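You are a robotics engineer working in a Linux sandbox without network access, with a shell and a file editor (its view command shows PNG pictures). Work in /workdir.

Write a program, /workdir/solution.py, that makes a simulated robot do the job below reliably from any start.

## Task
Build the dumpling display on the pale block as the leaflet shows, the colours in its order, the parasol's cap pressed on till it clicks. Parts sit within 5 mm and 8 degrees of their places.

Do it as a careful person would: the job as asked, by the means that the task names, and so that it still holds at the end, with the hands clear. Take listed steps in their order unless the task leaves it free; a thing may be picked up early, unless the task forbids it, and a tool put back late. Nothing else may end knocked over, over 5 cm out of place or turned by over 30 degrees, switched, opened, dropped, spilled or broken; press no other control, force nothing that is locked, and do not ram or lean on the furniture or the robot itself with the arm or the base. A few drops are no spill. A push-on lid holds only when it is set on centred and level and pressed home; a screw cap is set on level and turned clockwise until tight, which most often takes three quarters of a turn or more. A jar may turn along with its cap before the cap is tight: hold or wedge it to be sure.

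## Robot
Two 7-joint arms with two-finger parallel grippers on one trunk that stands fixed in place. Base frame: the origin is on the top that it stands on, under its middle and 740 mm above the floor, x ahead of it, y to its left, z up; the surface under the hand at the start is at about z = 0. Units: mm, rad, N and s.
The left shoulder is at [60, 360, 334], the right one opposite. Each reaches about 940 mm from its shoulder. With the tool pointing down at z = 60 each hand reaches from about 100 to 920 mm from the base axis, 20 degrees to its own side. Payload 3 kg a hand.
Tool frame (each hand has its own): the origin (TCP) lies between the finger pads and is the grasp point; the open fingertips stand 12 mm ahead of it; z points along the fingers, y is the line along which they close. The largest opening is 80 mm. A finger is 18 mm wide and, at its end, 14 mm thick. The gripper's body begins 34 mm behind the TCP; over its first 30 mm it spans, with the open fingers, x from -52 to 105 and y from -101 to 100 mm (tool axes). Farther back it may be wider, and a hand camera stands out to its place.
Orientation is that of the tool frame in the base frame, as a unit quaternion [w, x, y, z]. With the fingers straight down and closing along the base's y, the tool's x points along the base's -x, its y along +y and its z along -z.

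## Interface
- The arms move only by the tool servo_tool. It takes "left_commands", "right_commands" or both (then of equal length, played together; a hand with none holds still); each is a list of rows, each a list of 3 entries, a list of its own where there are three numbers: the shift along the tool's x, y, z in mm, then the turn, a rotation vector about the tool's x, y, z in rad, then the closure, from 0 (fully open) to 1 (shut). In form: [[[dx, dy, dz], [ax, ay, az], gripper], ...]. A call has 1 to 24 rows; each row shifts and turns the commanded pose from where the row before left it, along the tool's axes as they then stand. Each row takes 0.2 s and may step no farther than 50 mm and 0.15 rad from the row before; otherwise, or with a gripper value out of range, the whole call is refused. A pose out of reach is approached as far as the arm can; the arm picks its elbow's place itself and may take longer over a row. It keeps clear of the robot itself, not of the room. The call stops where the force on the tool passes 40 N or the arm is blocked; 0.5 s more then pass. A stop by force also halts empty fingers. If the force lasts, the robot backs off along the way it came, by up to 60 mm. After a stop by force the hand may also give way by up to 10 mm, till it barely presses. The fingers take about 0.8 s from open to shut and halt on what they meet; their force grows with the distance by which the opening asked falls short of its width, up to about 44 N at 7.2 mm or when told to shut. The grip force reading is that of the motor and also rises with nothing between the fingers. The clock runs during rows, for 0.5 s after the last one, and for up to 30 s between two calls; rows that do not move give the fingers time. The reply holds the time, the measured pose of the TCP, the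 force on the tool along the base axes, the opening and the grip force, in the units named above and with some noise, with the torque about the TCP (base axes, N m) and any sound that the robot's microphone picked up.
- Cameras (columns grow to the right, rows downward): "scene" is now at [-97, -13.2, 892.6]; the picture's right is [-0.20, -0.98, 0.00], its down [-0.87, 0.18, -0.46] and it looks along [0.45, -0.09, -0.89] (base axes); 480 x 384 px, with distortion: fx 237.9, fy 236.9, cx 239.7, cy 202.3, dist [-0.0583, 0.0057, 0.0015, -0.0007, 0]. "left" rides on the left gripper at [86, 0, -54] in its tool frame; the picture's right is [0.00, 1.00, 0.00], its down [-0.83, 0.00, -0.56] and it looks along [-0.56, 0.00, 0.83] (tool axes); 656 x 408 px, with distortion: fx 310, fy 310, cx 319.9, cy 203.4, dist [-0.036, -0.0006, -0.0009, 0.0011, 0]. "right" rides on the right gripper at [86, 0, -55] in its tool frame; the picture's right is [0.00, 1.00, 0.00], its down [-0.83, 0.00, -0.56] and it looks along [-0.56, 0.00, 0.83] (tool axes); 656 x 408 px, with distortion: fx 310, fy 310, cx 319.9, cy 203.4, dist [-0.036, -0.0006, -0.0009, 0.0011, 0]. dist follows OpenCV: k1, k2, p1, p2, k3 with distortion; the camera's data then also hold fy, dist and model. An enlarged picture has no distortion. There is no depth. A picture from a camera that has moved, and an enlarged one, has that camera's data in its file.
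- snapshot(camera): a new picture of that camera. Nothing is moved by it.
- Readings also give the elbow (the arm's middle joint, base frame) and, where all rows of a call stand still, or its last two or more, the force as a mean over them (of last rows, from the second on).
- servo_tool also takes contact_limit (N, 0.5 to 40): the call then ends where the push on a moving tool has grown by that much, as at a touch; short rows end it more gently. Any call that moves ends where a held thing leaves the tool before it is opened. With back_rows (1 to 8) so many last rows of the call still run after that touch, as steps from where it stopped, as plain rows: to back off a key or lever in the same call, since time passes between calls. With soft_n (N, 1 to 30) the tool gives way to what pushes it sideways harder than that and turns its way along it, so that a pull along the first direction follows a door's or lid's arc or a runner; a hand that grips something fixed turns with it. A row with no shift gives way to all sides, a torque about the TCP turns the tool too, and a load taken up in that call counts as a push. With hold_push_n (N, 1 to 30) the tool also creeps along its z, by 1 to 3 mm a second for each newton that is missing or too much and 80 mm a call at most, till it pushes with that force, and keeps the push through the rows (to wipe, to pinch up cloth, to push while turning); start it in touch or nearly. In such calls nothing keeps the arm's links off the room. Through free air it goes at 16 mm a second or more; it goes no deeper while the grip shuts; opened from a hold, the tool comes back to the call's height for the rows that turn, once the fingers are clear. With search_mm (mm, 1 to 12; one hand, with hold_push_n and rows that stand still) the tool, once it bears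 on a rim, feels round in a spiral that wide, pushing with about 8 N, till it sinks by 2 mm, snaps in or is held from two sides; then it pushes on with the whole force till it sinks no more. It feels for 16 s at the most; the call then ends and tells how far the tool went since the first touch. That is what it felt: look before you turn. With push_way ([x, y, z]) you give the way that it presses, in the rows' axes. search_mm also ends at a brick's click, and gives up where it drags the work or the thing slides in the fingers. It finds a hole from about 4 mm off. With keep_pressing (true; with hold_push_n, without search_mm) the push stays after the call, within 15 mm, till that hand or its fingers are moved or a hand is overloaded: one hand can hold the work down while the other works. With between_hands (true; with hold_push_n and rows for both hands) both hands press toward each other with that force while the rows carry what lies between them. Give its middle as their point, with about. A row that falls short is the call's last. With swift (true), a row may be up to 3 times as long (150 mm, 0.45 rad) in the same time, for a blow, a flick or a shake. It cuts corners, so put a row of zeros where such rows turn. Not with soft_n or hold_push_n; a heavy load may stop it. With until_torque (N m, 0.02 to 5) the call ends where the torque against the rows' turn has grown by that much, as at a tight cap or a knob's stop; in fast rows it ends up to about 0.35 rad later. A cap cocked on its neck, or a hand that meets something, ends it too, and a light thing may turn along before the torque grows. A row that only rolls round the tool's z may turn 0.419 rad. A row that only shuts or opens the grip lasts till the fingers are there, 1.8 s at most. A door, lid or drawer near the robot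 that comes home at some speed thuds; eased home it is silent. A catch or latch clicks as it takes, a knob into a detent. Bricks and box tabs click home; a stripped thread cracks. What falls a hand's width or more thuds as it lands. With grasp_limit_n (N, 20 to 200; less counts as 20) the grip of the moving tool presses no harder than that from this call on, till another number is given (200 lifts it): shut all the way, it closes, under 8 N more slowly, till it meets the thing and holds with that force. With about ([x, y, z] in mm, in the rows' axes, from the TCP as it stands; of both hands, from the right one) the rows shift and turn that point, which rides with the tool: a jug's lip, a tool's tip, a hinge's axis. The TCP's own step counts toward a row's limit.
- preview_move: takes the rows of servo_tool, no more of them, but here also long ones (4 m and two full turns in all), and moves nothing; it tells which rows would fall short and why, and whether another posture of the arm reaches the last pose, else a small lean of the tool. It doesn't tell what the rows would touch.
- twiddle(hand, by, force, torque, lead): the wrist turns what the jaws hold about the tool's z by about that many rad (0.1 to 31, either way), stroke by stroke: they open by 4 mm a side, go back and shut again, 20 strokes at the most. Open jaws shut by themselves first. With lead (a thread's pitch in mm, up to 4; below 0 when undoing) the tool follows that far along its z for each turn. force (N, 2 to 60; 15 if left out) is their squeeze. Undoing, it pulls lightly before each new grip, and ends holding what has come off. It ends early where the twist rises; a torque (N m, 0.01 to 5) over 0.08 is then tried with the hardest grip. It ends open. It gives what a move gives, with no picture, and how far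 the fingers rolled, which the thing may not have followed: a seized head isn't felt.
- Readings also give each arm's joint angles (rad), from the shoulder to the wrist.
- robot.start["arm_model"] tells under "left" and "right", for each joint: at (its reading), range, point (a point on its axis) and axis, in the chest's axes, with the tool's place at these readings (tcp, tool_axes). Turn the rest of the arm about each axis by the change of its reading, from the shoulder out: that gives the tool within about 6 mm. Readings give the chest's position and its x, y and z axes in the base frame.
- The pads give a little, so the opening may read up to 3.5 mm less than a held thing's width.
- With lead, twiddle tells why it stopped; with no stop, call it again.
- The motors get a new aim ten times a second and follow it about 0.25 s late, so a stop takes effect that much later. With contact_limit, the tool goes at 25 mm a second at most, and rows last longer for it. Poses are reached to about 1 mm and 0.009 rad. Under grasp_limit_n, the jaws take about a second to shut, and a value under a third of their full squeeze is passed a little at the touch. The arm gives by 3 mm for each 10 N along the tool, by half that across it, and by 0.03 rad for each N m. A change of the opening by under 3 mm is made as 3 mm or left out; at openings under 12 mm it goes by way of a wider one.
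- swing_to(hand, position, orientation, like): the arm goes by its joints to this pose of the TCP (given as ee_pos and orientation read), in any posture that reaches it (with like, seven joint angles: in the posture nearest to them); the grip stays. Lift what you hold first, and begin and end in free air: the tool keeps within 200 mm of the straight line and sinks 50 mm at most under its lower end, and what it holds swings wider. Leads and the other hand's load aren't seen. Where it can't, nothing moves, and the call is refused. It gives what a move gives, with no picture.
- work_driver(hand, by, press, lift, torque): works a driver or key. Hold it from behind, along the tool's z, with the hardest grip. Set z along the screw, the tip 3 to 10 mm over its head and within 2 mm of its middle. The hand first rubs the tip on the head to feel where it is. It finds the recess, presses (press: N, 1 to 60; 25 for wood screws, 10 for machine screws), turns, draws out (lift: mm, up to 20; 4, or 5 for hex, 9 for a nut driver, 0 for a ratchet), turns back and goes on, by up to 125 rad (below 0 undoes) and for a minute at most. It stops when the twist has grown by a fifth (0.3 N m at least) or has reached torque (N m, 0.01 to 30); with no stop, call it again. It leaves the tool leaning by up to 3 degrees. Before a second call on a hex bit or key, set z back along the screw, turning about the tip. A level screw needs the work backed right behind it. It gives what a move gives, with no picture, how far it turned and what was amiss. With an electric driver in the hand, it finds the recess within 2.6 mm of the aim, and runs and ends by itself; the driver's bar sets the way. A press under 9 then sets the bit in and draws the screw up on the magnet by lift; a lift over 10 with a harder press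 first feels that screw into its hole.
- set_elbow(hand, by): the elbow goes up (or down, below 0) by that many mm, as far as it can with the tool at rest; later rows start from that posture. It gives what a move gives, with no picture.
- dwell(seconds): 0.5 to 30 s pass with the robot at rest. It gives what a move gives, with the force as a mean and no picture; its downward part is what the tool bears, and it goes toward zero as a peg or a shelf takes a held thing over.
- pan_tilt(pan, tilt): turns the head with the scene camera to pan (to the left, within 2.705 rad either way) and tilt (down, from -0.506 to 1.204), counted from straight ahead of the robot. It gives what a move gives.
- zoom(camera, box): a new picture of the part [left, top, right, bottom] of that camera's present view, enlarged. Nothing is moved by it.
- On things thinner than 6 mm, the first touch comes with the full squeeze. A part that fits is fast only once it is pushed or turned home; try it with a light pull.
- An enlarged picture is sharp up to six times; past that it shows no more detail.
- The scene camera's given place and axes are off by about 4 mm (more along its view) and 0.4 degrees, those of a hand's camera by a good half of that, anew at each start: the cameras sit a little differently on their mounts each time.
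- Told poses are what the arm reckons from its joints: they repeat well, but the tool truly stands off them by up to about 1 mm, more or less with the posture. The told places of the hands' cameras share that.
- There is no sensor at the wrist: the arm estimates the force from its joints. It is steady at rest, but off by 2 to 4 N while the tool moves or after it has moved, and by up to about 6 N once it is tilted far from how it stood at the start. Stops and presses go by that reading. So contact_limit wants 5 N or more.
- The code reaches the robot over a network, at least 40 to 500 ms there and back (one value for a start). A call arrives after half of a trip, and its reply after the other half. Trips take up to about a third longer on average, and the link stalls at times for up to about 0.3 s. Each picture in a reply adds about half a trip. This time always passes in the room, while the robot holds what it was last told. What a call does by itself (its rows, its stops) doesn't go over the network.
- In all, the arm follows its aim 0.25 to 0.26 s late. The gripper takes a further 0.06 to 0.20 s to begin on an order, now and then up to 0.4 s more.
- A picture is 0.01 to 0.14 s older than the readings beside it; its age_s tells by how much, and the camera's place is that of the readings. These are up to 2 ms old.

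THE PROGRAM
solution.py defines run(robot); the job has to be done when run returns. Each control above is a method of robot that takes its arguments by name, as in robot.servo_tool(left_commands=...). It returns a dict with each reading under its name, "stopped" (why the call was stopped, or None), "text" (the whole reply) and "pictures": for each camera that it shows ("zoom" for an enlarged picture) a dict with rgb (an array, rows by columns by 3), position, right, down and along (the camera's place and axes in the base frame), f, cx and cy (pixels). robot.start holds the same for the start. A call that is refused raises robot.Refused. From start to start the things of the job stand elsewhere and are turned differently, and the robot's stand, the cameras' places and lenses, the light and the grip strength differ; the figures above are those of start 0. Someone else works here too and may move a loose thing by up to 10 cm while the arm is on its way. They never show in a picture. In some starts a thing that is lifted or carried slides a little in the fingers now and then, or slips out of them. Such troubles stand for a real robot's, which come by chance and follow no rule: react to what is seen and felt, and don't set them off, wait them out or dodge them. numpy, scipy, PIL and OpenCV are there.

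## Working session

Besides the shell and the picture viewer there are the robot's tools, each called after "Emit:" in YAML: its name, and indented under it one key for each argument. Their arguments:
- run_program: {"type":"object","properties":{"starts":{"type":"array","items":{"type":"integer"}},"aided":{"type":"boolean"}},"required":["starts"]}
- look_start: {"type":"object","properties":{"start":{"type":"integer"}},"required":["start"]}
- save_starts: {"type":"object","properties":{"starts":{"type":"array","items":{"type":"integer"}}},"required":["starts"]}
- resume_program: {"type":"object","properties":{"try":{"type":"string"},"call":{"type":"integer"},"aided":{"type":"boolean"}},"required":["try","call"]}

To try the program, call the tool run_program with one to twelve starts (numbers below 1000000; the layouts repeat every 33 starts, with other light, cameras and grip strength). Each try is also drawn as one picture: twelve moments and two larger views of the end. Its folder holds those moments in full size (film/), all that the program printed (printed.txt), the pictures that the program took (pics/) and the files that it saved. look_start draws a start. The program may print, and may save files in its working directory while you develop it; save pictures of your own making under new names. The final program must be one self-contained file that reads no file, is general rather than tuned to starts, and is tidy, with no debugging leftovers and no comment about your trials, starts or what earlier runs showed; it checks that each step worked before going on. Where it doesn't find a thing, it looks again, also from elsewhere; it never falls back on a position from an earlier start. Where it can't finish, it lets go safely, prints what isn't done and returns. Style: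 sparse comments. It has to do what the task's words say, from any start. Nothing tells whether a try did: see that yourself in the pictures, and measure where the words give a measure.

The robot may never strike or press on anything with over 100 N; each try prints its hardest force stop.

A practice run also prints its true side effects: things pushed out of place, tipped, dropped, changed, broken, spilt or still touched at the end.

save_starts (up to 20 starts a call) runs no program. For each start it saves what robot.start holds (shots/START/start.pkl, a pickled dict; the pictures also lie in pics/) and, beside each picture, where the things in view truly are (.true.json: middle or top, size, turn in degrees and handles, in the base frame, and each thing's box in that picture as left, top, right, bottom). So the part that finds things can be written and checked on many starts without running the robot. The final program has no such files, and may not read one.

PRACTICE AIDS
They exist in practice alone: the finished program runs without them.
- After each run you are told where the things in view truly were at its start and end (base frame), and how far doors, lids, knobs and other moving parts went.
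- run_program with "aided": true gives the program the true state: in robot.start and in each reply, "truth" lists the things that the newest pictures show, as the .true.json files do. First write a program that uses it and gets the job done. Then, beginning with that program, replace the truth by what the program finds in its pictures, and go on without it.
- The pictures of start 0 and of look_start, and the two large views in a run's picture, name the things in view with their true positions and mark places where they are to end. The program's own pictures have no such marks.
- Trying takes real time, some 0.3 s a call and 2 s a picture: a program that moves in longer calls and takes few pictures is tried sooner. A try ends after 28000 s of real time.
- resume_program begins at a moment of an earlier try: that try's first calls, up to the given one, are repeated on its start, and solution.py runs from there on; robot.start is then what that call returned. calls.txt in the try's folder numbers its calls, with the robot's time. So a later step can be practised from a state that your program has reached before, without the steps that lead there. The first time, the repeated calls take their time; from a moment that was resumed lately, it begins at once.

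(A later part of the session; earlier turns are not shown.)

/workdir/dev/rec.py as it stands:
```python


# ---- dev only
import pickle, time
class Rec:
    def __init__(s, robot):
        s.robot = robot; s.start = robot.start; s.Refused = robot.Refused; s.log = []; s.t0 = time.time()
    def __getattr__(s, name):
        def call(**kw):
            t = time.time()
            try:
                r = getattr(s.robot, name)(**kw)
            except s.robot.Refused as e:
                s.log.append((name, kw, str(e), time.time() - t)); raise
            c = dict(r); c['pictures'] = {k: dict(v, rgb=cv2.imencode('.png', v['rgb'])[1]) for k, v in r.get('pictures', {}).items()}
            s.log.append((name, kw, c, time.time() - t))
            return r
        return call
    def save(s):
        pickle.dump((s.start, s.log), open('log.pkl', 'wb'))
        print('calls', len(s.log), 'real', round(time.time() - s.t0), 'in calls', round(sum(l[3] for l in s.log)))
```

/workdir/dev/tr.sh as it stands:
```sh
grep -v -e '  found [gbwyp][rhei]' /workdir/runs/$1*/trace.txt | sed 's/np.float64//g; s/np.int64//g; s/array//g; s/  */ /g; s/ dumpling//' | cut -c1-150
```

```bash
cd /workdir; ls runs | tail -3; dev/tr.sh 022 | sed -n '1,75p'
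```

```text
020_start5
021_start6
022_start6
110 0s INSTALL 3 stick
110 0s take stick right [ 0. 0. 128. -90. 155.9 0. ] at [ 392.6 -447.6 9.9]
113 188s fit rack 0.78 d [-0.6 0.7 -0.3] [0. 0. 0.1]
113 188s fit stick 0.81 d [-0.1 -0.3 0. ] [ 0.6 -0.7 -0.3]
114 192s slide 9 off [ 0.1 0.7 -0.2] F [1.1, 0.0, -0.3] w 23.9 
115 193s took w 3.4 inhand [ 0.2 0.5 127.8 89.8 -156. -0.3]
116 194s give stick block
119 199s held d [ 0.3 0.1 10.6] [-0.1 -0.3 6.6]
120 199s fit block 0.78 d [ 0.6 -0.2 0.2] [0. 0. 0.]
122 201s held d [ 0.1 -0.3 0.1] [ 0.1 0.1 -0.1]
123 201s fit block 0.80 d [0.1 0.1 0.1] [ 0. 0. -0.]
127 206s settled [-0.1 -0.7 0.1]
128 209s slide 8 STOP off [0. 0.7 3.2] F [1.6, -0.2, -1.2] w 3.1 
131 212s fit block 0.82 d [0.1 0.1 0.1] [ 0. 0. -0.]
131 212s fit stick 0.86 d [-0.2 0.2 -0. ] [0.1 0.2 0. ]
131 212s beside 0.0 base [0. 0.]
131 212s INSTALL 4 green
131 212s take green right [ -0. 0. 17.5 0. 180. 0. ] at [261.9 248.9 3.9]
135 220s fit green 0.88 d [-0.7 -0.2 -0.1] [0. 0. 0.]
136 223s slide 9 off [ 0.4 -0.1 0.3] F [0.1, -1.2, -0.6] w 43.4 
137 224s took w 29.8 inhand [ -0. -0.2 17.7 0.4 179.7 -0.1]
138 226s give green stick
141 229s held d [ 0.6 0.7 -0.2] [-0. 0.3 -0. ]
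142 229s fit block 0.83 d [-0.5 0.3 0.1] [ 0. 0. -0.]
142 229s fit stick 0.79 d [ 0.3 -0. 0. ] [-0.1 -0.2 0. ]
146 235s settled [-0.5 -0.3 -0.5]
147 237s slide 8 off [0. 0.8 0.8] F [1.1, 0.0, -2.0] w 29.8 
150 240s fit block 0.88 d [-0.3 -0.3 0.1] [ 0. 0. -0.]
150 240s fit stick 0.73 d [-0.8 0.7 0. ] [ 0.4 -0.1 -0.1]
150 240s fit green 0.83 d [ 0. -0.1 -0.5] [-0.2 -0.7 -0. ]
150 240s beside 2.5 base [ 0.3 -1.2]
150 240s INSTALL 5 brown
151 249s take brown left [ 1.9 0. 20.7 -0. -165. -0. ] at [321.8 234.6 4. ]
154 253s fit brown 0.88 d [-1.4 -0.6 -0.1] [0. 0. 0.]
155 257s slide 9 off [-0.6 0.2 -0.4] F [-1.4, -0.5, -0.5] w 42.8 
156 258s took w 30.1 inhand [ -3.7 0.5 20.1 0.2 165.2 -0. ]
157 260s give brown stick
160 263s held d [ 0.4 -0.4 -0. ] [0.2 0.3 0. ]
161 263s fit block 0.86 d [-0.4 -0.2 -0. ] [0. 0. 0.]
161 263s fit stick 0.78 d [0.9 0.2 0. ] [-0.1 -0.9 -0.1]
162 266s settled [-0.1 -0.3 0.5]
163 268s slide 8 off [-0.8 0.2 -0.4] F [0.6, 0.0, 0.1] w 30.1 
166 271s fit block 0.87 d [-0.1 -0.2 0.1] [ 0. 0. -0.]
166 271s fit stick 0.86 d [-1.1 -0.1 -0.1] [-0. 0.5 0. ]
166 271s fit brown 0.89 d [ 0.3 -0.1 -0.6] [ 0.1 -0.4 0. ]
166 271s beside 2.7 base [-0.2 -1.8]
166 271s INSTALL 6 green
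166 271s take green left [ 3.8 0. 20. -0. -150. -0. ] at [275.9 309.3 3.9]
169 277s fit green 0.90 d [-1.1 0.1 -0.2] [0. 0. 0.]
170 281s slide 9 off [ 1. -1. -0.1] F [0.4, -1.2, -0.1] w 43.1 
171 282s took w 30.4 inhand [ -5.8 0.6 19.5 0.1 150. 0. ]
172 284s give green stick
175 288s held d [-0.5 -0.1 0.4] [ 0.1 -0.1 -0. ]
176 288s fit block 0.92 d [ 0.7 0.5 -0.1] [0. 0. 0.1]
176 288s fit stick 0.85 d [-0.5 0.8 -0. ] [-0.1 0.4 0. ]
177 290s settled [-0.6 0.1 0.1]
178 293s slide 8 off [ 1.3 -0. 0.4] F [0.0, -0.5, 0.1] w 30.4 
181 295s fit block 0.92 d [-0. 0.1 -0.1] [ 0. 0. -0.]
181 295s fit stick 0.81 d [ 0.4 -0.4 -0.1] [-0.1 1.8 -0. ]
181 295s fit green 0.86 d [ 0.1 -0.1 -1.2] [-0.2 0.5 0. ]
181 295s beside 2.8 base [-0.2 1.9]
181 295s INSTALL 7 brown
182 302s take brown right [ -1.9 0. 20.7 0. 165. 0. ] at [200.9 262.5 4. ]
185 306s fit brown 0.84 d [-0.7 -0.6 -0.4] [0. 0. 0.]
186 310s slide 9 off [ 0.2 0.3 -0.4] F [0.2, 1.1, -0.7] w 42.8 
187 311s took w 30.4 inhand [ 3.6 0.4 20.2 -0.1 -164.7 0.3]
188 313s give brown stick
191 317s held d [-0.4 -0.3 -0.3] [ 0.1 0.1 -0.1]
192 317s fit block 0.93 d [-0.2 0.3 0. ] [ 0. 0. -0.]
192 317s fit stick 0.91 d [-0.1 -0.4 -0. ] [ 0.1 -0. -0.3]
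193 319s settled [-0.1 0.2 0. ]
194 322s slide 8 off [0.5 0.4 0.2] F [1.6, 0.8, -1.0] w 30.4 
197 325s fit block 0.94 d [ 0.3 -0. -0.1] [0. 0. 0.]
197 325s fit stick 0.80 d [ 0.7 -0.1 -0.2] [-0. 1.5 0.1]
197 325s fit brown 0.88 d [-0.3 0.4 -0.9] [-0.5 0.2 0. ]
```

```bash
cd /workdir; dev/tr.sh 022 | sed -n '/INSTALL 12/,$p'
```

```text
256 425s INSTALL 12 pink
256 425s take pink left [ 1.9 0. 20.7 -0. -165. -0. ] at [382.8 221. 3.9]
259 431s fit pink 0.88 d [-0.9 1.4 -0. ] [0. 0. 0.]
260 434s slide 9 off [ 0.7 -0.3 -0.1] F [0.7, 0.5, 0.9] w 42.8 
261 436s took w 30.1 inhand [ -3. 0.4 20.5 0.1 164.8 0.2]
262 437s give pink stick
265 440s held d [-0.5 0.6 -0. ] [-0.1 -0. -0.1]
266 440s fit block 0.82 d [0.8 1.6 0.1] [ 0. 0. -0.1]
266 440s fit stick 0.85 d [1.2 0.6 0. ] [ 0.1 -0.9 -0. ]
267 443s settled [ 0.5 -0. 0.5]
268 445s slide 8 off [-0.7 0.5 0. ] F [-0.1, -0.8, -0.3] w 30.1 
269 447s slide 8 off [ 0.7 -0.1 -0.2] F [0.4, -0.5, -0.2] w 30.1 
272 450s fit block 0.83 d [-0.2 -0.1 0.1] [ 0. 0. -0.]
272 450s fit stick 0.65 d [-0.9 1.9 -0.1] [ 0.8 -1.7 -0.1]
272 450s fit pink 0.87 d [ 0.5 -0.3 -0.7] [-0.8 -0.8 -0. ]
272 450s beside 4.3 base [ 0.8 -1.7]
272 450s take pink left [ 1.9 0. 20.7 -0. -165. -0. ] at [356.2 43.4 121.5]
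274 452s fit block 0.83 d [0.1 0. 0.1] [0. 0. 0.]
274 452s fit stick 0.68 d [ 0.1 0.1 -0.1] [-0. -0.1 -0.2]
274 452s fit pink 0.85 d [ 0.8 -0.4 -0.5] [-0.8 -1. -0. ]
275 456s slide 9 off [ 0.8 -0. -0.4] F [1.1, -0.1, 0.4] w 43.1 
276 457s took w 30.1 inhand [ -2.6 -0.1 20.4 -0.2 165.2 0.3]
277 458s slide 8 off [-0.5 0.4 -0.1] F [1.7, 0.4, 1.8] w 30.1 
280 462s fit block 0.83 d [-0.1 0.1 0.1] [ 0. 0. -0.]
280 462s fit stick 0.69 d [-1. 1.5 -0.1] [ 0.5 -1.5 0. ]
280 462s fit pink 0.89 d [ 0.5 -0.2 -0.5] [-0.6 -1. -0. ]
280 462s beside 4.2 base [ 0.5 -1.5]
280 462s take pink left [ 1.9 0. 20.7 -0. -165. -0. ] at [356.4 43.7 121.7]
282 463s fit block 0.82 d [ 0. -0.3 0. ] [0. 0. 0.]
282 463s fit stick 0.67 d [-0.1 0. -0.1] [-0.1 -0.1 0. ]
282 463s fit pink 0.85 d [ 0.8 -0.2 -0.5] [-0.5 -1.1 -0. ]
283 467s slide 9 off [ 0. -0.5 -0.1] F [0.6, -0.5, 0.6] w 43.1 
284 468s took w 30.1 inhand [ -3.5 0.3 20.6 0.2 165. 0.5]
285 470s slide 8 off [-0.3 0. -0.3] F [1.4, -0.4, 0.8] w 30.1 
288 473s fit block 0.83 d [-0.1 0.3 0. ] [ 0. 0. -0.]
288 473s fit stick 0.63 d [-1. 2. -0.1] [ 0.8 -1.5 -0.1]
288 473s fit pink 0.86 d [ 0.6 -0.2 -0.6] [-0.8 -1.1 -0. ]
288 473s beside 4.1 base [ 0.8 -1.5]
288 473s take pink left [ 1.9 0. 20.7 -0. -165. -0. ] at [356.3 43.6 121.7]
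290 474s fit block 0.85 d [-0. -0.3 0.1] [0. 0. 0.]
290 474s fit stick 0.65 d [-0. -0.1 -0.2] [-0.1 -0. -0.2]
290 474s fit pink 0.82 d [ 0.6 -0. -1. ] [-0. -0.2 -0. ]
291 478s slide 9 off [ 0.1 1.1 -0.3] F [1.7, 0.0, 0.0] w 43.1 
292 480s took w 30.1 inhand [ -3.4 -0.9 20.3 -0.3 165.1 -0.1]
293 481s slide 8 off [-0.1 -0.7 0.7] F [0.9, -0.1, 0.2] w 30.1 
296 484s fit block 0.81 d [ 0.2 0.1 -0. ] [0. 0. 0.]
296 484s fit stick 0.67 d [-1.1 1.6 -0.1] [ 0.5 -1.6 -0. ]
296 484s fit pink 0.88 d [ 0.6 -0.2 -0.8] [-0.6 -1.1 -0. ]
296 484s beside 4.1 base [ 0.5 -1.6]
296 484s INSTALL 13 green
297 489s take green right [ -1. 0. 17.4 0. 165. 0. ] at [214.9 322.9 4. ]
300 494s fit green 0.82 d [-0.7 -0.7 -0.5] [0. 0. 0.]
301 497s slide 9 off [-0.3 0.7 -0.5] F [-0.9, -0.7, -1.2] w 43.4 
302 499s took w 29.8 inhand [ 3.7 0.4 16.2 0.1 -165.1 0.1]
303 501s give green stick
306 505s held d [-0.5 0.3 0.1] [-0.3 0.2 0. ]
307 505s fit block 0.93 d [-0.1 -1.1 -0.1] [0. 0. 0.]
307 505s fit stick 0.81 d [-0.5 1.3 -0.1] [0.4 0.2 0. ]
309 509s settled [ 0.7 0. -0.2]
310 511s slide 8 off [-0.3 0.3 -0.5] F [-0.5, 0.5, -1.0] w 29.8 
311 512s slide 8 off [ 0.2 -0.7 -0.1] F [-0.3, 0.2, -0.8] w 29.8 
314 515s fit block 0.94 d [-0.1 0.1 -0.1] [ 0. 0. -0.]
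314 515s fit stick 0.73 d [-1.7 0.8 0. ] [ 0.7 0.9 -0.1]
314 515s fit green 0.86 d [ 0.2 -0.1 -0.3] [-1. -1.4 -0. ]
314 515s beside 0.5 base [0.6 0.9]
314 515s INSTALL 14 pink
314 515s take pink right [ -1.9 0. 20.7 0. 165. 0. ] at [229. 383.2 4. ]
317 523s fit pink 0.90 d [-1.2 -0.5 -0.3] [0. 0. 0.]
318 527s slide 9 off [ 0.2 0. -0.2] F [0.2, 0.8, 0.5] w 42.8 
319 528s took w 30.1 inhand [ 3.5 0.2 20.3 0.1 -164.7 0.2]
320 530s give pink stick
323 535s held d [ 0.4 0.2 -0.2] [-0.2 0.2 -0. ]
324 535s fit block 0.92 d [ 0.3 0.2 -0. ] [ 0. 0. -0.]
324 535s fit stick 0.86 d [-0.9 1.5 -0. ] [ 0.6 0.4 -0.3]
325 537s settled [ 0.3 -0.4 0.4]
326 540s slide 8 off [-0. 1.1 0.2] F [1.0, 1.5, -0.5] w 30.1 
327 541s slide 8 off [ 0.3 -0.2 0.6] F [1.3, -0.3, -0.4] w 30.1 
330 544s fit block 0.93 d [ 0. -0.1 -0.1] [0. 0. 0.]
330 544s fit stick 0.77 d [-0.1 -0.4 -0.1] [-0.5 -0.1 -0.3]
330 544s fit pink 0.86 d [-0.1 0.5 -0.4] [ 0.1 -0.2 0. ]
330 544s beside 1.3 base [-0.5 -0.1]
330 544s INSTALL 15 green
331 549s take green left [ 1.9 0. 20.7 -0. -165. -0. ] at [349.7 355.3 4. ]
333 553s fit green 0.90 d [-1.8 2.7 -0.1] [0. 0. 0.]
334 556s slide 9 off [-0.5 -0.5 -0.5] F [1.0, 1.5, 0.4] w 43.1 
335 557s took w 30.1 inhand [ -4. -0.2 20. -0.6 165. -0.1]
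336 559s give green stick
339 563s held d [-1. 0.2 -0.2] [ 0.2 0.1 -0. ]
340 563s fit block 0.91 d [-0.9 -1. -0. ] [ 0. 0. -0.]
340 563s fit stick 0.74 d [ 0. 0.1 -0. ] [ 0. 0. -0.]
341 565s settled [-0.3 -0.3 -0.1]
342 568s slide 8 off [ 0.2 0.6 -0.4] F [0.1, -1.3, 0.2] w 30.1 
343 569s slide 8 off [-0. -0. -0.7] F [0.6, -0.3, -0.2] w 30.1 
346 572s fit block 1.00 d [ 0.1 0.2 -0. ] [0. 0. 0.]
346 572s fit stick 0.70 d [ 0.9 -0.1 -0. ] [-0.1 -0.6 -0.2]
346 572s fit green 0.90 d [-0.1 -0.3 -0.6] [0.1 0.6 0. ]
346 572s beside 0.4 base [-0.1 -0.6]
346 572s INSTALL 16 sign
347 576s take sign right [ 0. 0. 70. 100.8 -100.8 41.8] at [ 387.3 -316. 17.7]
350 580s fit rack 0.66 d [-1. -1.1 0.3] [0. 0. 0.]
350 580s fit sign 0.86 d [-0. -0.1 0. ] [ 0. -0.3 -0.2]
351 583s slide 9 off [ 0. -0.6 -0.2] F [-3.6, -1.4, -0.4] w 52.1 
352 585s took w 39.7 inhand [ -49.6 0.6 49.2 -100.9 100.7 -42. ]
353 586s give sign block
353 586s !! give no room for the right hand
353 586s give sign rack
355 587s held d [ 0.2 -0.1 0.5] [-0.4 0.4 -0.6]
356 587s fit rack 0.62 d [-0.7 -0. 0.2] [0. 0. 0.]
357 590s settled [-0. 0.2 0.4]
358 592s slide 8 STOP off [0.9 0.6 2.4] F [-2.0, -1.4, -1.6] w 39.7 
361 598s take sign left [ -8. 0. 74. 0. 165. 0.] at [ 385.5 -317.1 18.1]
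365 603s fit rack 0.62 d [ 0.3 -0.5 0.1] [ 0. 0. -0.1]
365 603s fit sign 0.87 d [-1. 0.4 -0.1] [-0.4 -0.1 -0. ]
366 607s slide 9 off [-0.3 0. -0.1] F [0.9, 1.5, 0.4] w 26.0 
367 608s took w 5.6 inhand [ 11.4 0.4 73.6 0.3 -165. 0.1]
368 610s give sign block
368 610s !! give no room for the left hand
368 610s give sign rack
370 614s held d [14.7 -0.1 11.6] [-0. 9.2 -0. ]
371 614s fit rack 0.62 d [ 0.2 -0.4 -0. ] [0. 0. 0.]
373 616s held d [-5.7 -0.7 2.1] [ 0.1 -2.9 -0.2]
374 616s fit rack 0.63 d [-0.6 0.5 0.5] [0. 0. 0.2]
375 618s settled [-0.2 -0.1 -0.3]
376 620s slide 8 off [-0.4 -1. 3.3] F [2.5, 3.2, 5.8] w 5.3 
378 624s take sign left [ 8. 0. 74. 0. 165. 0.] at [ 385.4 -317.6 18.7]
380 625s fit rack 0.62 d [ 0.7 -0.1 -0.3] [ 0. 0. -0.2]
380 625s fit sign 0.85 d [-0.9 -0.2 0. ] [-0.1 0.1 -0.3]
381 629s slide 9 off [-0.2 -0.1 0.5] F [2.2, 0.9, 1.7] w 26.4 
382 630s took w 5.6 inhand [ 27.1 0.7 69.8 0.6 -165. 0.5]
383 632s give sign block
383 632s !! give no room for the left hand
383 632s give sign rack
385 636s held d [-0. -0.5 -0.6] [ 0.4 0.3 -0.1]
386 636s fit rack 0.65 d [-0.5 -0.1 0.1] [0. 0. 0.2]
390 641s settled [ 0.1 -0.1 1. ]
391 643s slide 8 off [ 0.6 -0.8 3.3] F [0.8, 2.8, 6.7] w 5.6 
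395 652s take sign right [ 0. 0. 70. 100.8 100.8 -41.8] at [ 385.5 -317.7 18.5]
398 658s fit rack 0.62 d [ 1.8 0.9 -0.4] [ 0. 0. -0.3]
398 658s fit sign 0.75 d [-1.4 -0.3 -0.3] [-0. -0.2 -0. ]
399 662s slide 9 off [ 0.7 -0.2 0.4] F [-3.9, -1.1, -0.4] w 51.8 
400 664s took w 39.7 inhand [ 49.3 -0.7 50.2 -101. -100.7 41.6]
401 665s give sign block
401 665s !! give no room for the right hand
401 665s give sign rack
403 666s held d [-0.7 0.5 0.6] [ 0.2 -0.2 -0.8]
404 666s fit rack 0.78 d [-0.6 -0.5 -0.4] [0. 0. 0.2]
407 670s settled [ 0.1 0.3 -0.4]
408 672s slide 8 STOP off [ 0.7 -0.3 14.9] F [-2.4, -0.9, -1.4] w 39.7 
411 674s held d [-0.5 0.3 0.2] [-0.2 -0.4 0.4]
412 674s fit rack 0.83 d [-0.2 0.2 -0.2] [ 0. 0. -0.2]
416 679s settled [ 0.5 -0.3 0.3]
417 681s slide 8 STOP off [ 0.6 -0.1 14.8] F [-2.1, -1.5, -1.4] w 39.7 
420 682s held d [-0.4 0.2 0.5] [-0.1 -0.2 0.1]
421 682s fit rack 0.82 d [ 0.1 0.2 -0.2] [ 0. 0. -0.4]
425 688s settled [-0.4 -0.1 0. ]
426 690s slide 8 STOP off [ 0.4 -0.2 3.2] F [-1.7, -0.6, -0.1] w 39.7 
430 700s take sign left [ 0. 0. 74. 0. 150. 0.] at [ 387.5 -316.9 17.3]
433 705s fit rack 0.62 d [-0.5 -3. 0.2] [ 0. 0. -0.]
433 705s fit sign 0.86 d [1.3 0.8 0.1] [ 0.9 0.5 -0.1]
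434 708s slide 9 off [-0.5 -0.1 -0.2] F [0.9, 2.3, 1.4] w 26.4 
435 709s took w 5.6 inhand [ 37.2 0.2 63.7 0.2 -149.7 -0.3]
436 711s give sign block
436 711s !! give no room for the left hand
436 711s give sign rack
438 716s held d [ 1.1 -0.8 -2.3] [-0.3 0.3 -0.3]
439 716s fit rack 0.59 d [-0.1 -0.3 0.2] [ 0. 0. -0.1]
443 721s settled [0.5 0.3 0.5]
444 723s slide 8 STOP off [ 0. 0.2 18. ] F [1.6, 2.6, 0.5] w 5.6 
447 724s held d [-0.4 0.6 0. ] [ 0.1 -0. 0.3]
448 724s fit rack 0.55 d [-0.1 1.4 0.2] [ 0. 0. -0.]
450 728s settled [-0.1 0.2 0.3]
451 730s slide 8 STOP off [0.1 0. 4.8] F [3.4, 3.4, 1.3] w 5.6 
455 739s take sign right [ -8. 0. 74. 173.9 -0. 46.6] at [ 386.9 -318.8 17.9]
458 743s fit rack 0.64 d [1.5 1.5 0.1] [ 0. 0. -0.]
458 743s fit sign 0.88 d [-0.8 -0.9 -0. ] [ 0.1 -0.2 0. ]
459 747s slide 9 off [0.2 0.1 1.1] F [-0.2, -2.2, -1.5] w 25.7 
460 748s took w 5.6 inhand [-30.3 0.3 69.2 173.8 0. 46.2]
461 750s give sign block
464 755s held d [0.4 0.2 0.2] [-0.1 0.1 0. ]
465 755s fit block 0.84 d [0.2 0.9 0.1] [0. 0. 0.]
469 760s settled [ 0. -0.5 -0.2]
470 762s slide 8 STOP off [ 0. 0.7 13.8] F [-2.4, -1.9, -3.1] w 5.6 
473 764s held d [ 0.5 0.1 -0.1] [-0. 0.2 -0. ]
474 764s fit block 0.85 d [-0.1 -0.1 0.1] [ 0. 0. -0.]
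478 769s settled [0.5 0. 0.6]
479 771s slide 8 STOP off [-0.3 0.3 3. ] F [-1.6, -1.1, -1.6] w 5.6 
482 774s fit block 0.97 d [ 0.2 -0.3 0.1] [0. 0. 0.]
482 774s fit sign 0.93 d [-0.5 -0.1 0. ] [-0.3 0.4 -0.1]
482 774s beside 0.2 base [0. 0.]
482 774s INSTALL 17 pole
482 774s take pole right [ 0. 0. 168. 0. 180. 0.] at [ 434.4 -397. 10. ]
485 780s fit rack 0.67 d [-1.1 2. -0.1] [ 0. 0. -0.]
485 780s fit pole 0.81 d [-0.8 -0.4 -0. ] [-0. 0.1 0. ]
486 784s slide 9 off [-0.3 0.6 -0.9] F [1.3, -0.7, -0.6] w 26.4 
487 785s took w 5.3 inhand [ -0.6 -0.1 167.2 0.1 180. -0.1]
488 786s give pole block
490 788s held d [-1.1 -0.3 -0.1] [ 0.1 -0.4 0. ]
491 788s fit block 0.74 d [ 0.4 1. -0. ] [0. 0. 0.]
495 794s settled [ 0.2 -1. 0.3]
496 797s slide 8 STOP off [ 0.8 -0.2 2.8] F [0.7, -0.5, 0.0] w 5.3 
499 800s fit block 0.99 d [0.2 0.4 0. ] [ 0. 0. -0.]
499 800s fit pole 0.78 d [-0.5 -0.6 -0. ] [-0. 0. 0.]
499 800s beside 0.7 base [0. 0.]
499 800s INSTALL 18 canopy
499 800s take canopy right [ 0. 0. 35.4 -0. -165. -0. ] at [185.9 -59.7 0. ]
503 808s fit canopy 0.57 d [ 0.5 -1.2 -0. ] [0. 0. 0.]
504 812s slide 9 off [-0. 0.2 0.4] F [-0.6, -1.7, -1.0] w 36.3 
505 813s took w 16.1 inhand [ -9. 0. 34.6 0. 165.2 0.3]
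506 814s give canopy pole
506 814s !! give no room for the right hand
506 814s give canopy None
509 824s held d [ 0.3 0.4 -0.8] [-0.2 -0.6 -0.1]
511 827s settled [-0.2 -0.1 -0.3]
512 828s slide 8 STOP off [-0.1 -0.8 3.9] F [-1.0, -1.7, 2.0] w 16.1 
514 831s take canopy right [ 0. 0. 35.4 0. 165. 0. ] at [185.9 -59.7 0. ]
514 831s !! grip no room for the right hand
516 843s take canopy left [ 0. 0. 33.5 0. 180. 0. ] at [185.9 -59.7 0. ]
520 853s fit canopy 0.58 d [-5.1 1.2 0.1] [0. 0. 0.]
521 857s slide 9 off [0.4 0.3 0.3] F [2.0, 0.5, 0.3] w 36.3 
522 858s took w 16.4 inhand [ -0.3 0.4 33.9 0.5 179.8 -0. ]
523 859s give canopy pole
527 868s held d [ 0.5 0. -1.3] [ 0.2 -0.8 -0.4]
528 868s fit block 0.42 d [0. 0. 0.] [ 0. 0. -0.]
528 868s fit pole 0.87 d [-1.6 -0.7 -0.1] [ 0.2 -0.2 -0.1]
531 873s settled [ 0. -0.1 -0.6]
532 878s slide 8 STOP off [ 0.3 -1.6 4. ] F [1.1, 0.9, 1.7] w 16.4 
535 881s fit block 0.42 d [0. 0. 0.] [ 0. 0. -0.]
535 881s fit pole 0.61 d [-1.3 -1. 0.2] [-0.2 0.5 0.3]
535 881s fit canopy 0.64 d [0.5 0.1 1. ] [ 0. 0.1 -0. ]
535 881s beside 3.0 base [-0. 0.3]
535 881s INSTALL 19 cap
536 886s take cap right [ -8.9 0. 14. 0. 120. 0. ] at [ 585. -331.3 8. ]
540 890s fit cap 0.87 d [ 0.2 -1.1 0.1] [ 0. 0. -0.]
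540 890s fit cap 0.46 d [-0.3 -0.3 -0. ] [ 0. 0. -0.]
540 890s fit cap 0.87 d [ 0.2 -1.1 0.1] [ 0. 0. -0.]
541 894s slide 9 off [-0.2 -0. 0.2] F [0.9, 1.3, -0.3] w 37.2 
542 896s took w 14.9 inhand [ 7.5 0.2 14.8 0. -119.9 -0.2]
543 897s give cap pole
546 904s held d [ 1.4 0.7 -0.5] [-0.2 0.3 -0.1]
547 904s fit block 0.42 d [0. 0. 0.] [ 0. 0. -0.]
547 904s fit pole 0.59 d [ 1.1 -1. -0.2] [-0.5 0.5 -0.1]
551 909s settled [-0.4 0.6 0.3]
552 911s slide 8 STOP off [0.4 0.3 2.4] F [-1.5, -0.2, -0.9] w 14.9 snap
553 912s slide 8 off [-0.7 -0.7 -0.4] F [0.0, 0.1, -1.1] w 14.9 
556 915s fit block 0.42 d [0. 0. 0.] [ 0. 0. -0.]
556 915s fit pole 0.64 d [-1.7 -2. -0.1] [0.3 1.7 0.1]
556 915s fit cap 0.87 d [-1.1 0.6 -0.6] [-0. 0.1 0. ]
556 915s beside 3.5 base [0.3 1.7]
556 915s take cap right [ -8.9 0. 14. 0. 120. 0. ] at [ 381.1 -198.9 184.7]
558 917s fit block 0.42 d [0. 0. 0.] [ 0. 0. -0.]
558 917s fit pole 0.64 d [-1.2 -1.2 -0.5] [-0.6 0.1 0. ]
558 917s fit cap 0.42 d [0. 0. 0.] [-0. 0. -0.]
559 920s slide 9 off [-0.6 0.4 -0.8] F [-0.8, 1.5, 0.4] w 36.0 
560 922s took w 14.9 inhand [ 7.5 0.4 13.9 0.5 -119.7 -0.2]
561 923s slide 8 off [ 0.5 -0.2 -0.4] F [-2.8, -0.8, -1.3] w 14.9 
564 926s fit block 0.42 d [0. 0. 0.] [ 0. 0. -0.]
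564 926s fit pole 0.63 d [-2.3 -1.8 -0.1] [0.5 1.8 0.1]
564 926s fit cap 0.42 d [0. 0. 0.] [ 0. 0. -0.]
564 926s beside 4.8 base [0.5 1.8]
564 926s take cap right [ -8.9 0. 14. 0. 120. 0. ] at [ 380.9 -199.3 184.7]
566 927s fit block 0.42 d [0. 0. 0.] [ 0. 0. -0.]
566 927s fit pole 0.68 d [-2.1 -0.8 -0.3] [-0.3 0.4 -0.1]
566 927s fit cap 0.42 d [0. 0. 0.] [ 0. -0. -0.]
567 931s slide 9 off [-0. -0.2 0.3] F [-2.5, 1.5, 1.2] w 36.0 
568 932s took w 14.9 inhand [ 8. -0.2 15. -0.2 -120. 0. ]
569 934s slide 8 off [ 0.2 -0.6 -0.4] F [-2.3, -1.2, -0.4] w 14.9 
572 937s fit block 0.42 d [0. 0. 0.] [ 0. 0. -0.]
572 937s fit pole 0.70 d [-2. -1.8 -0.2] [0.4 1.8 0.1]
572 937s fit cap 0.42 d [0. 0. 0.] [-0. -0. -0.]
572 937s beside 4.8 base [0.4 1.8]
572 937s take cap right [ -8.9 0. 14. 0. 120. 0. ] at [ 381.2 -198.9 184.6]
574 938s fit block 0.42 d [0. 0. 0.] [ 0. 0. -0.]
574 938s fit pole 0.70 d [-2.3 -0.6 -0.3] [-0.4 0.4 -0. ]
574 938s fit cap 0.42 d [0. 0. 0.] [ 0. -0. -0.]
575 942s slide 9 off [-0. -0.4 -0.5] F [-2.0, 2.3, -1.6] w 36.0 
576 943s took w 14.9 inhand [ 7.3 -0.5 14.6 0.3 -119.8 -0.6]
577 944s slide 8 off [ 0. -0.1 0. ] F [-0.7, 0.8, -1.6] w 14.9 
580 947s fit block 0.42 d [0. 0. 0.] [ 0. 0. -0.]
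580 947s fit pole 0.65 d [-3.2 -1.9 -0.4] [ 0.2 2. -0. ]
580 947s fit cap 0.42 d [0. 0. 0.] [-0. -0. -0.]
580 947s beside 4.2 base [0.2 2. ]
```

View /workdir/runs/022_start6/film.png

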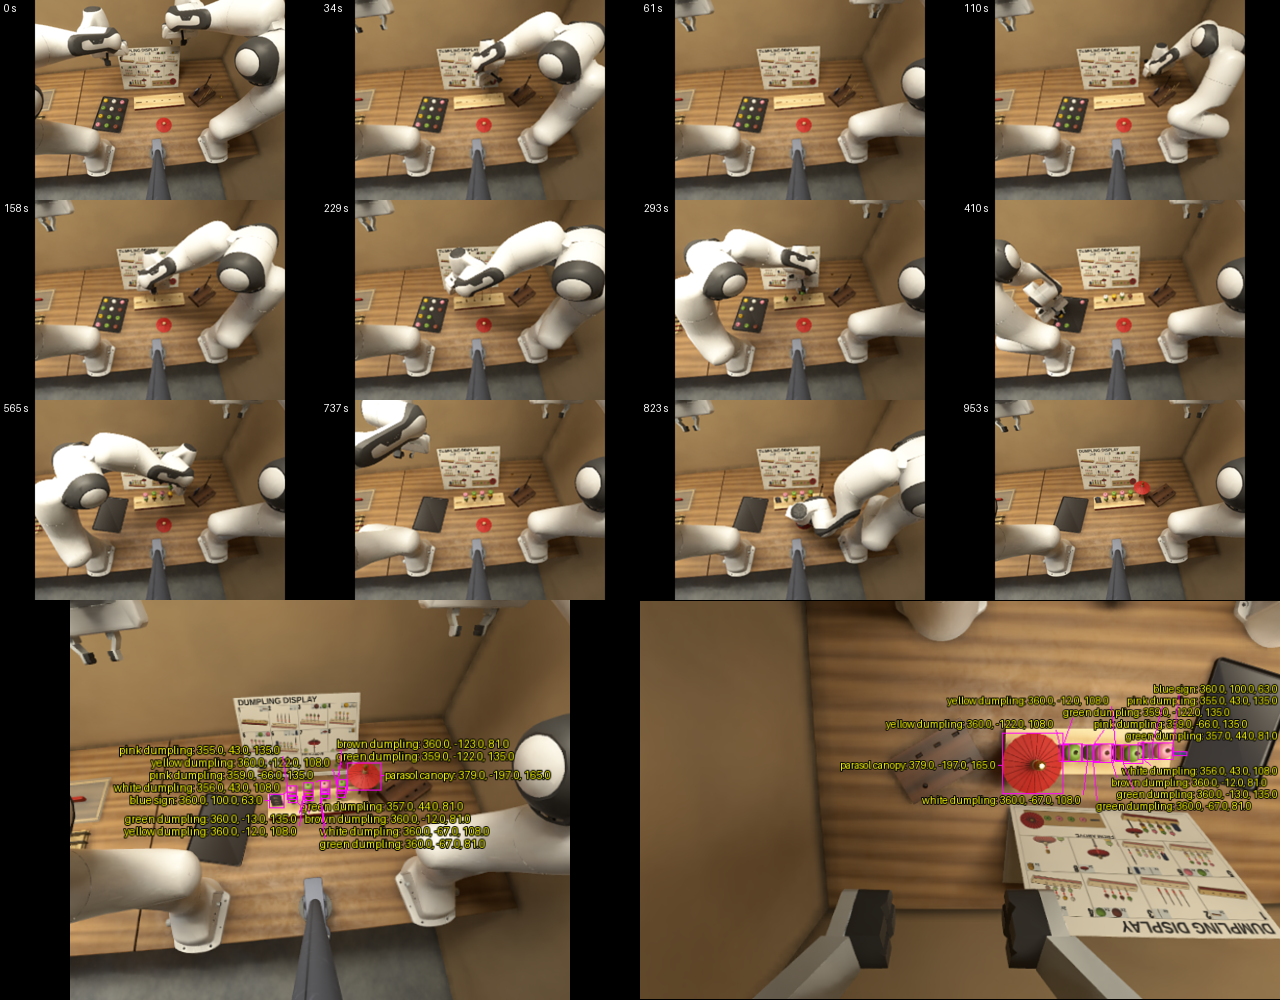

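```bash
cd /workdir; ls; ls dev dev/src; wc -l dev/src/*; cat dev/build.sh
```

```text
__pycache__
dev
pics
runs
shots
solution.py
start0
dev:
base0.py
build.sh
ed.py
fake.py
fits.py
lib.py
mont.py
probe1.py
probe2.py
rec.py
src
st.py
survey1.py
t1.py
t2.py
t3.py
t4.py
t5.py
t6.py
tail.py
tr.sh
vis0.py

dev/src:
a_geom.py
b_parts.py
c_arm.py
d_plan.py
e_vision.py
f_find.py
g_job.py
  129 dev/src/a_geom.py
  142 dev/src/b_parts.py
  164 dev/src/c_arm.py
  108 dev/src/d_plan.py
  220 dev/src/e_vision.py
  140 dev/src/f_find.py
  590 dev/src/g_job.py
 1493 total
#!/bin/bash
# build.sh [final | FOLDER CALL]
cd /workdir
if [ "$1" = final ]; then python3 -c "
import glob
open('solution.py','w').write('\n\n'.join(open(f).read().strip('\n')+'\n' for f in sorted(glob.glob('dev/src/[a-z]_*.py'))))"; exit; fi
cat dev/src/[a-z]_*.py dev/rec.py dev/tail.py > solution.py
if [ -n "$1" ]; then sed -i "s/^RESUME = None/RESUME = ('$1', $2)/" solution.py; fi
python3 -m py_compile solution.py
```

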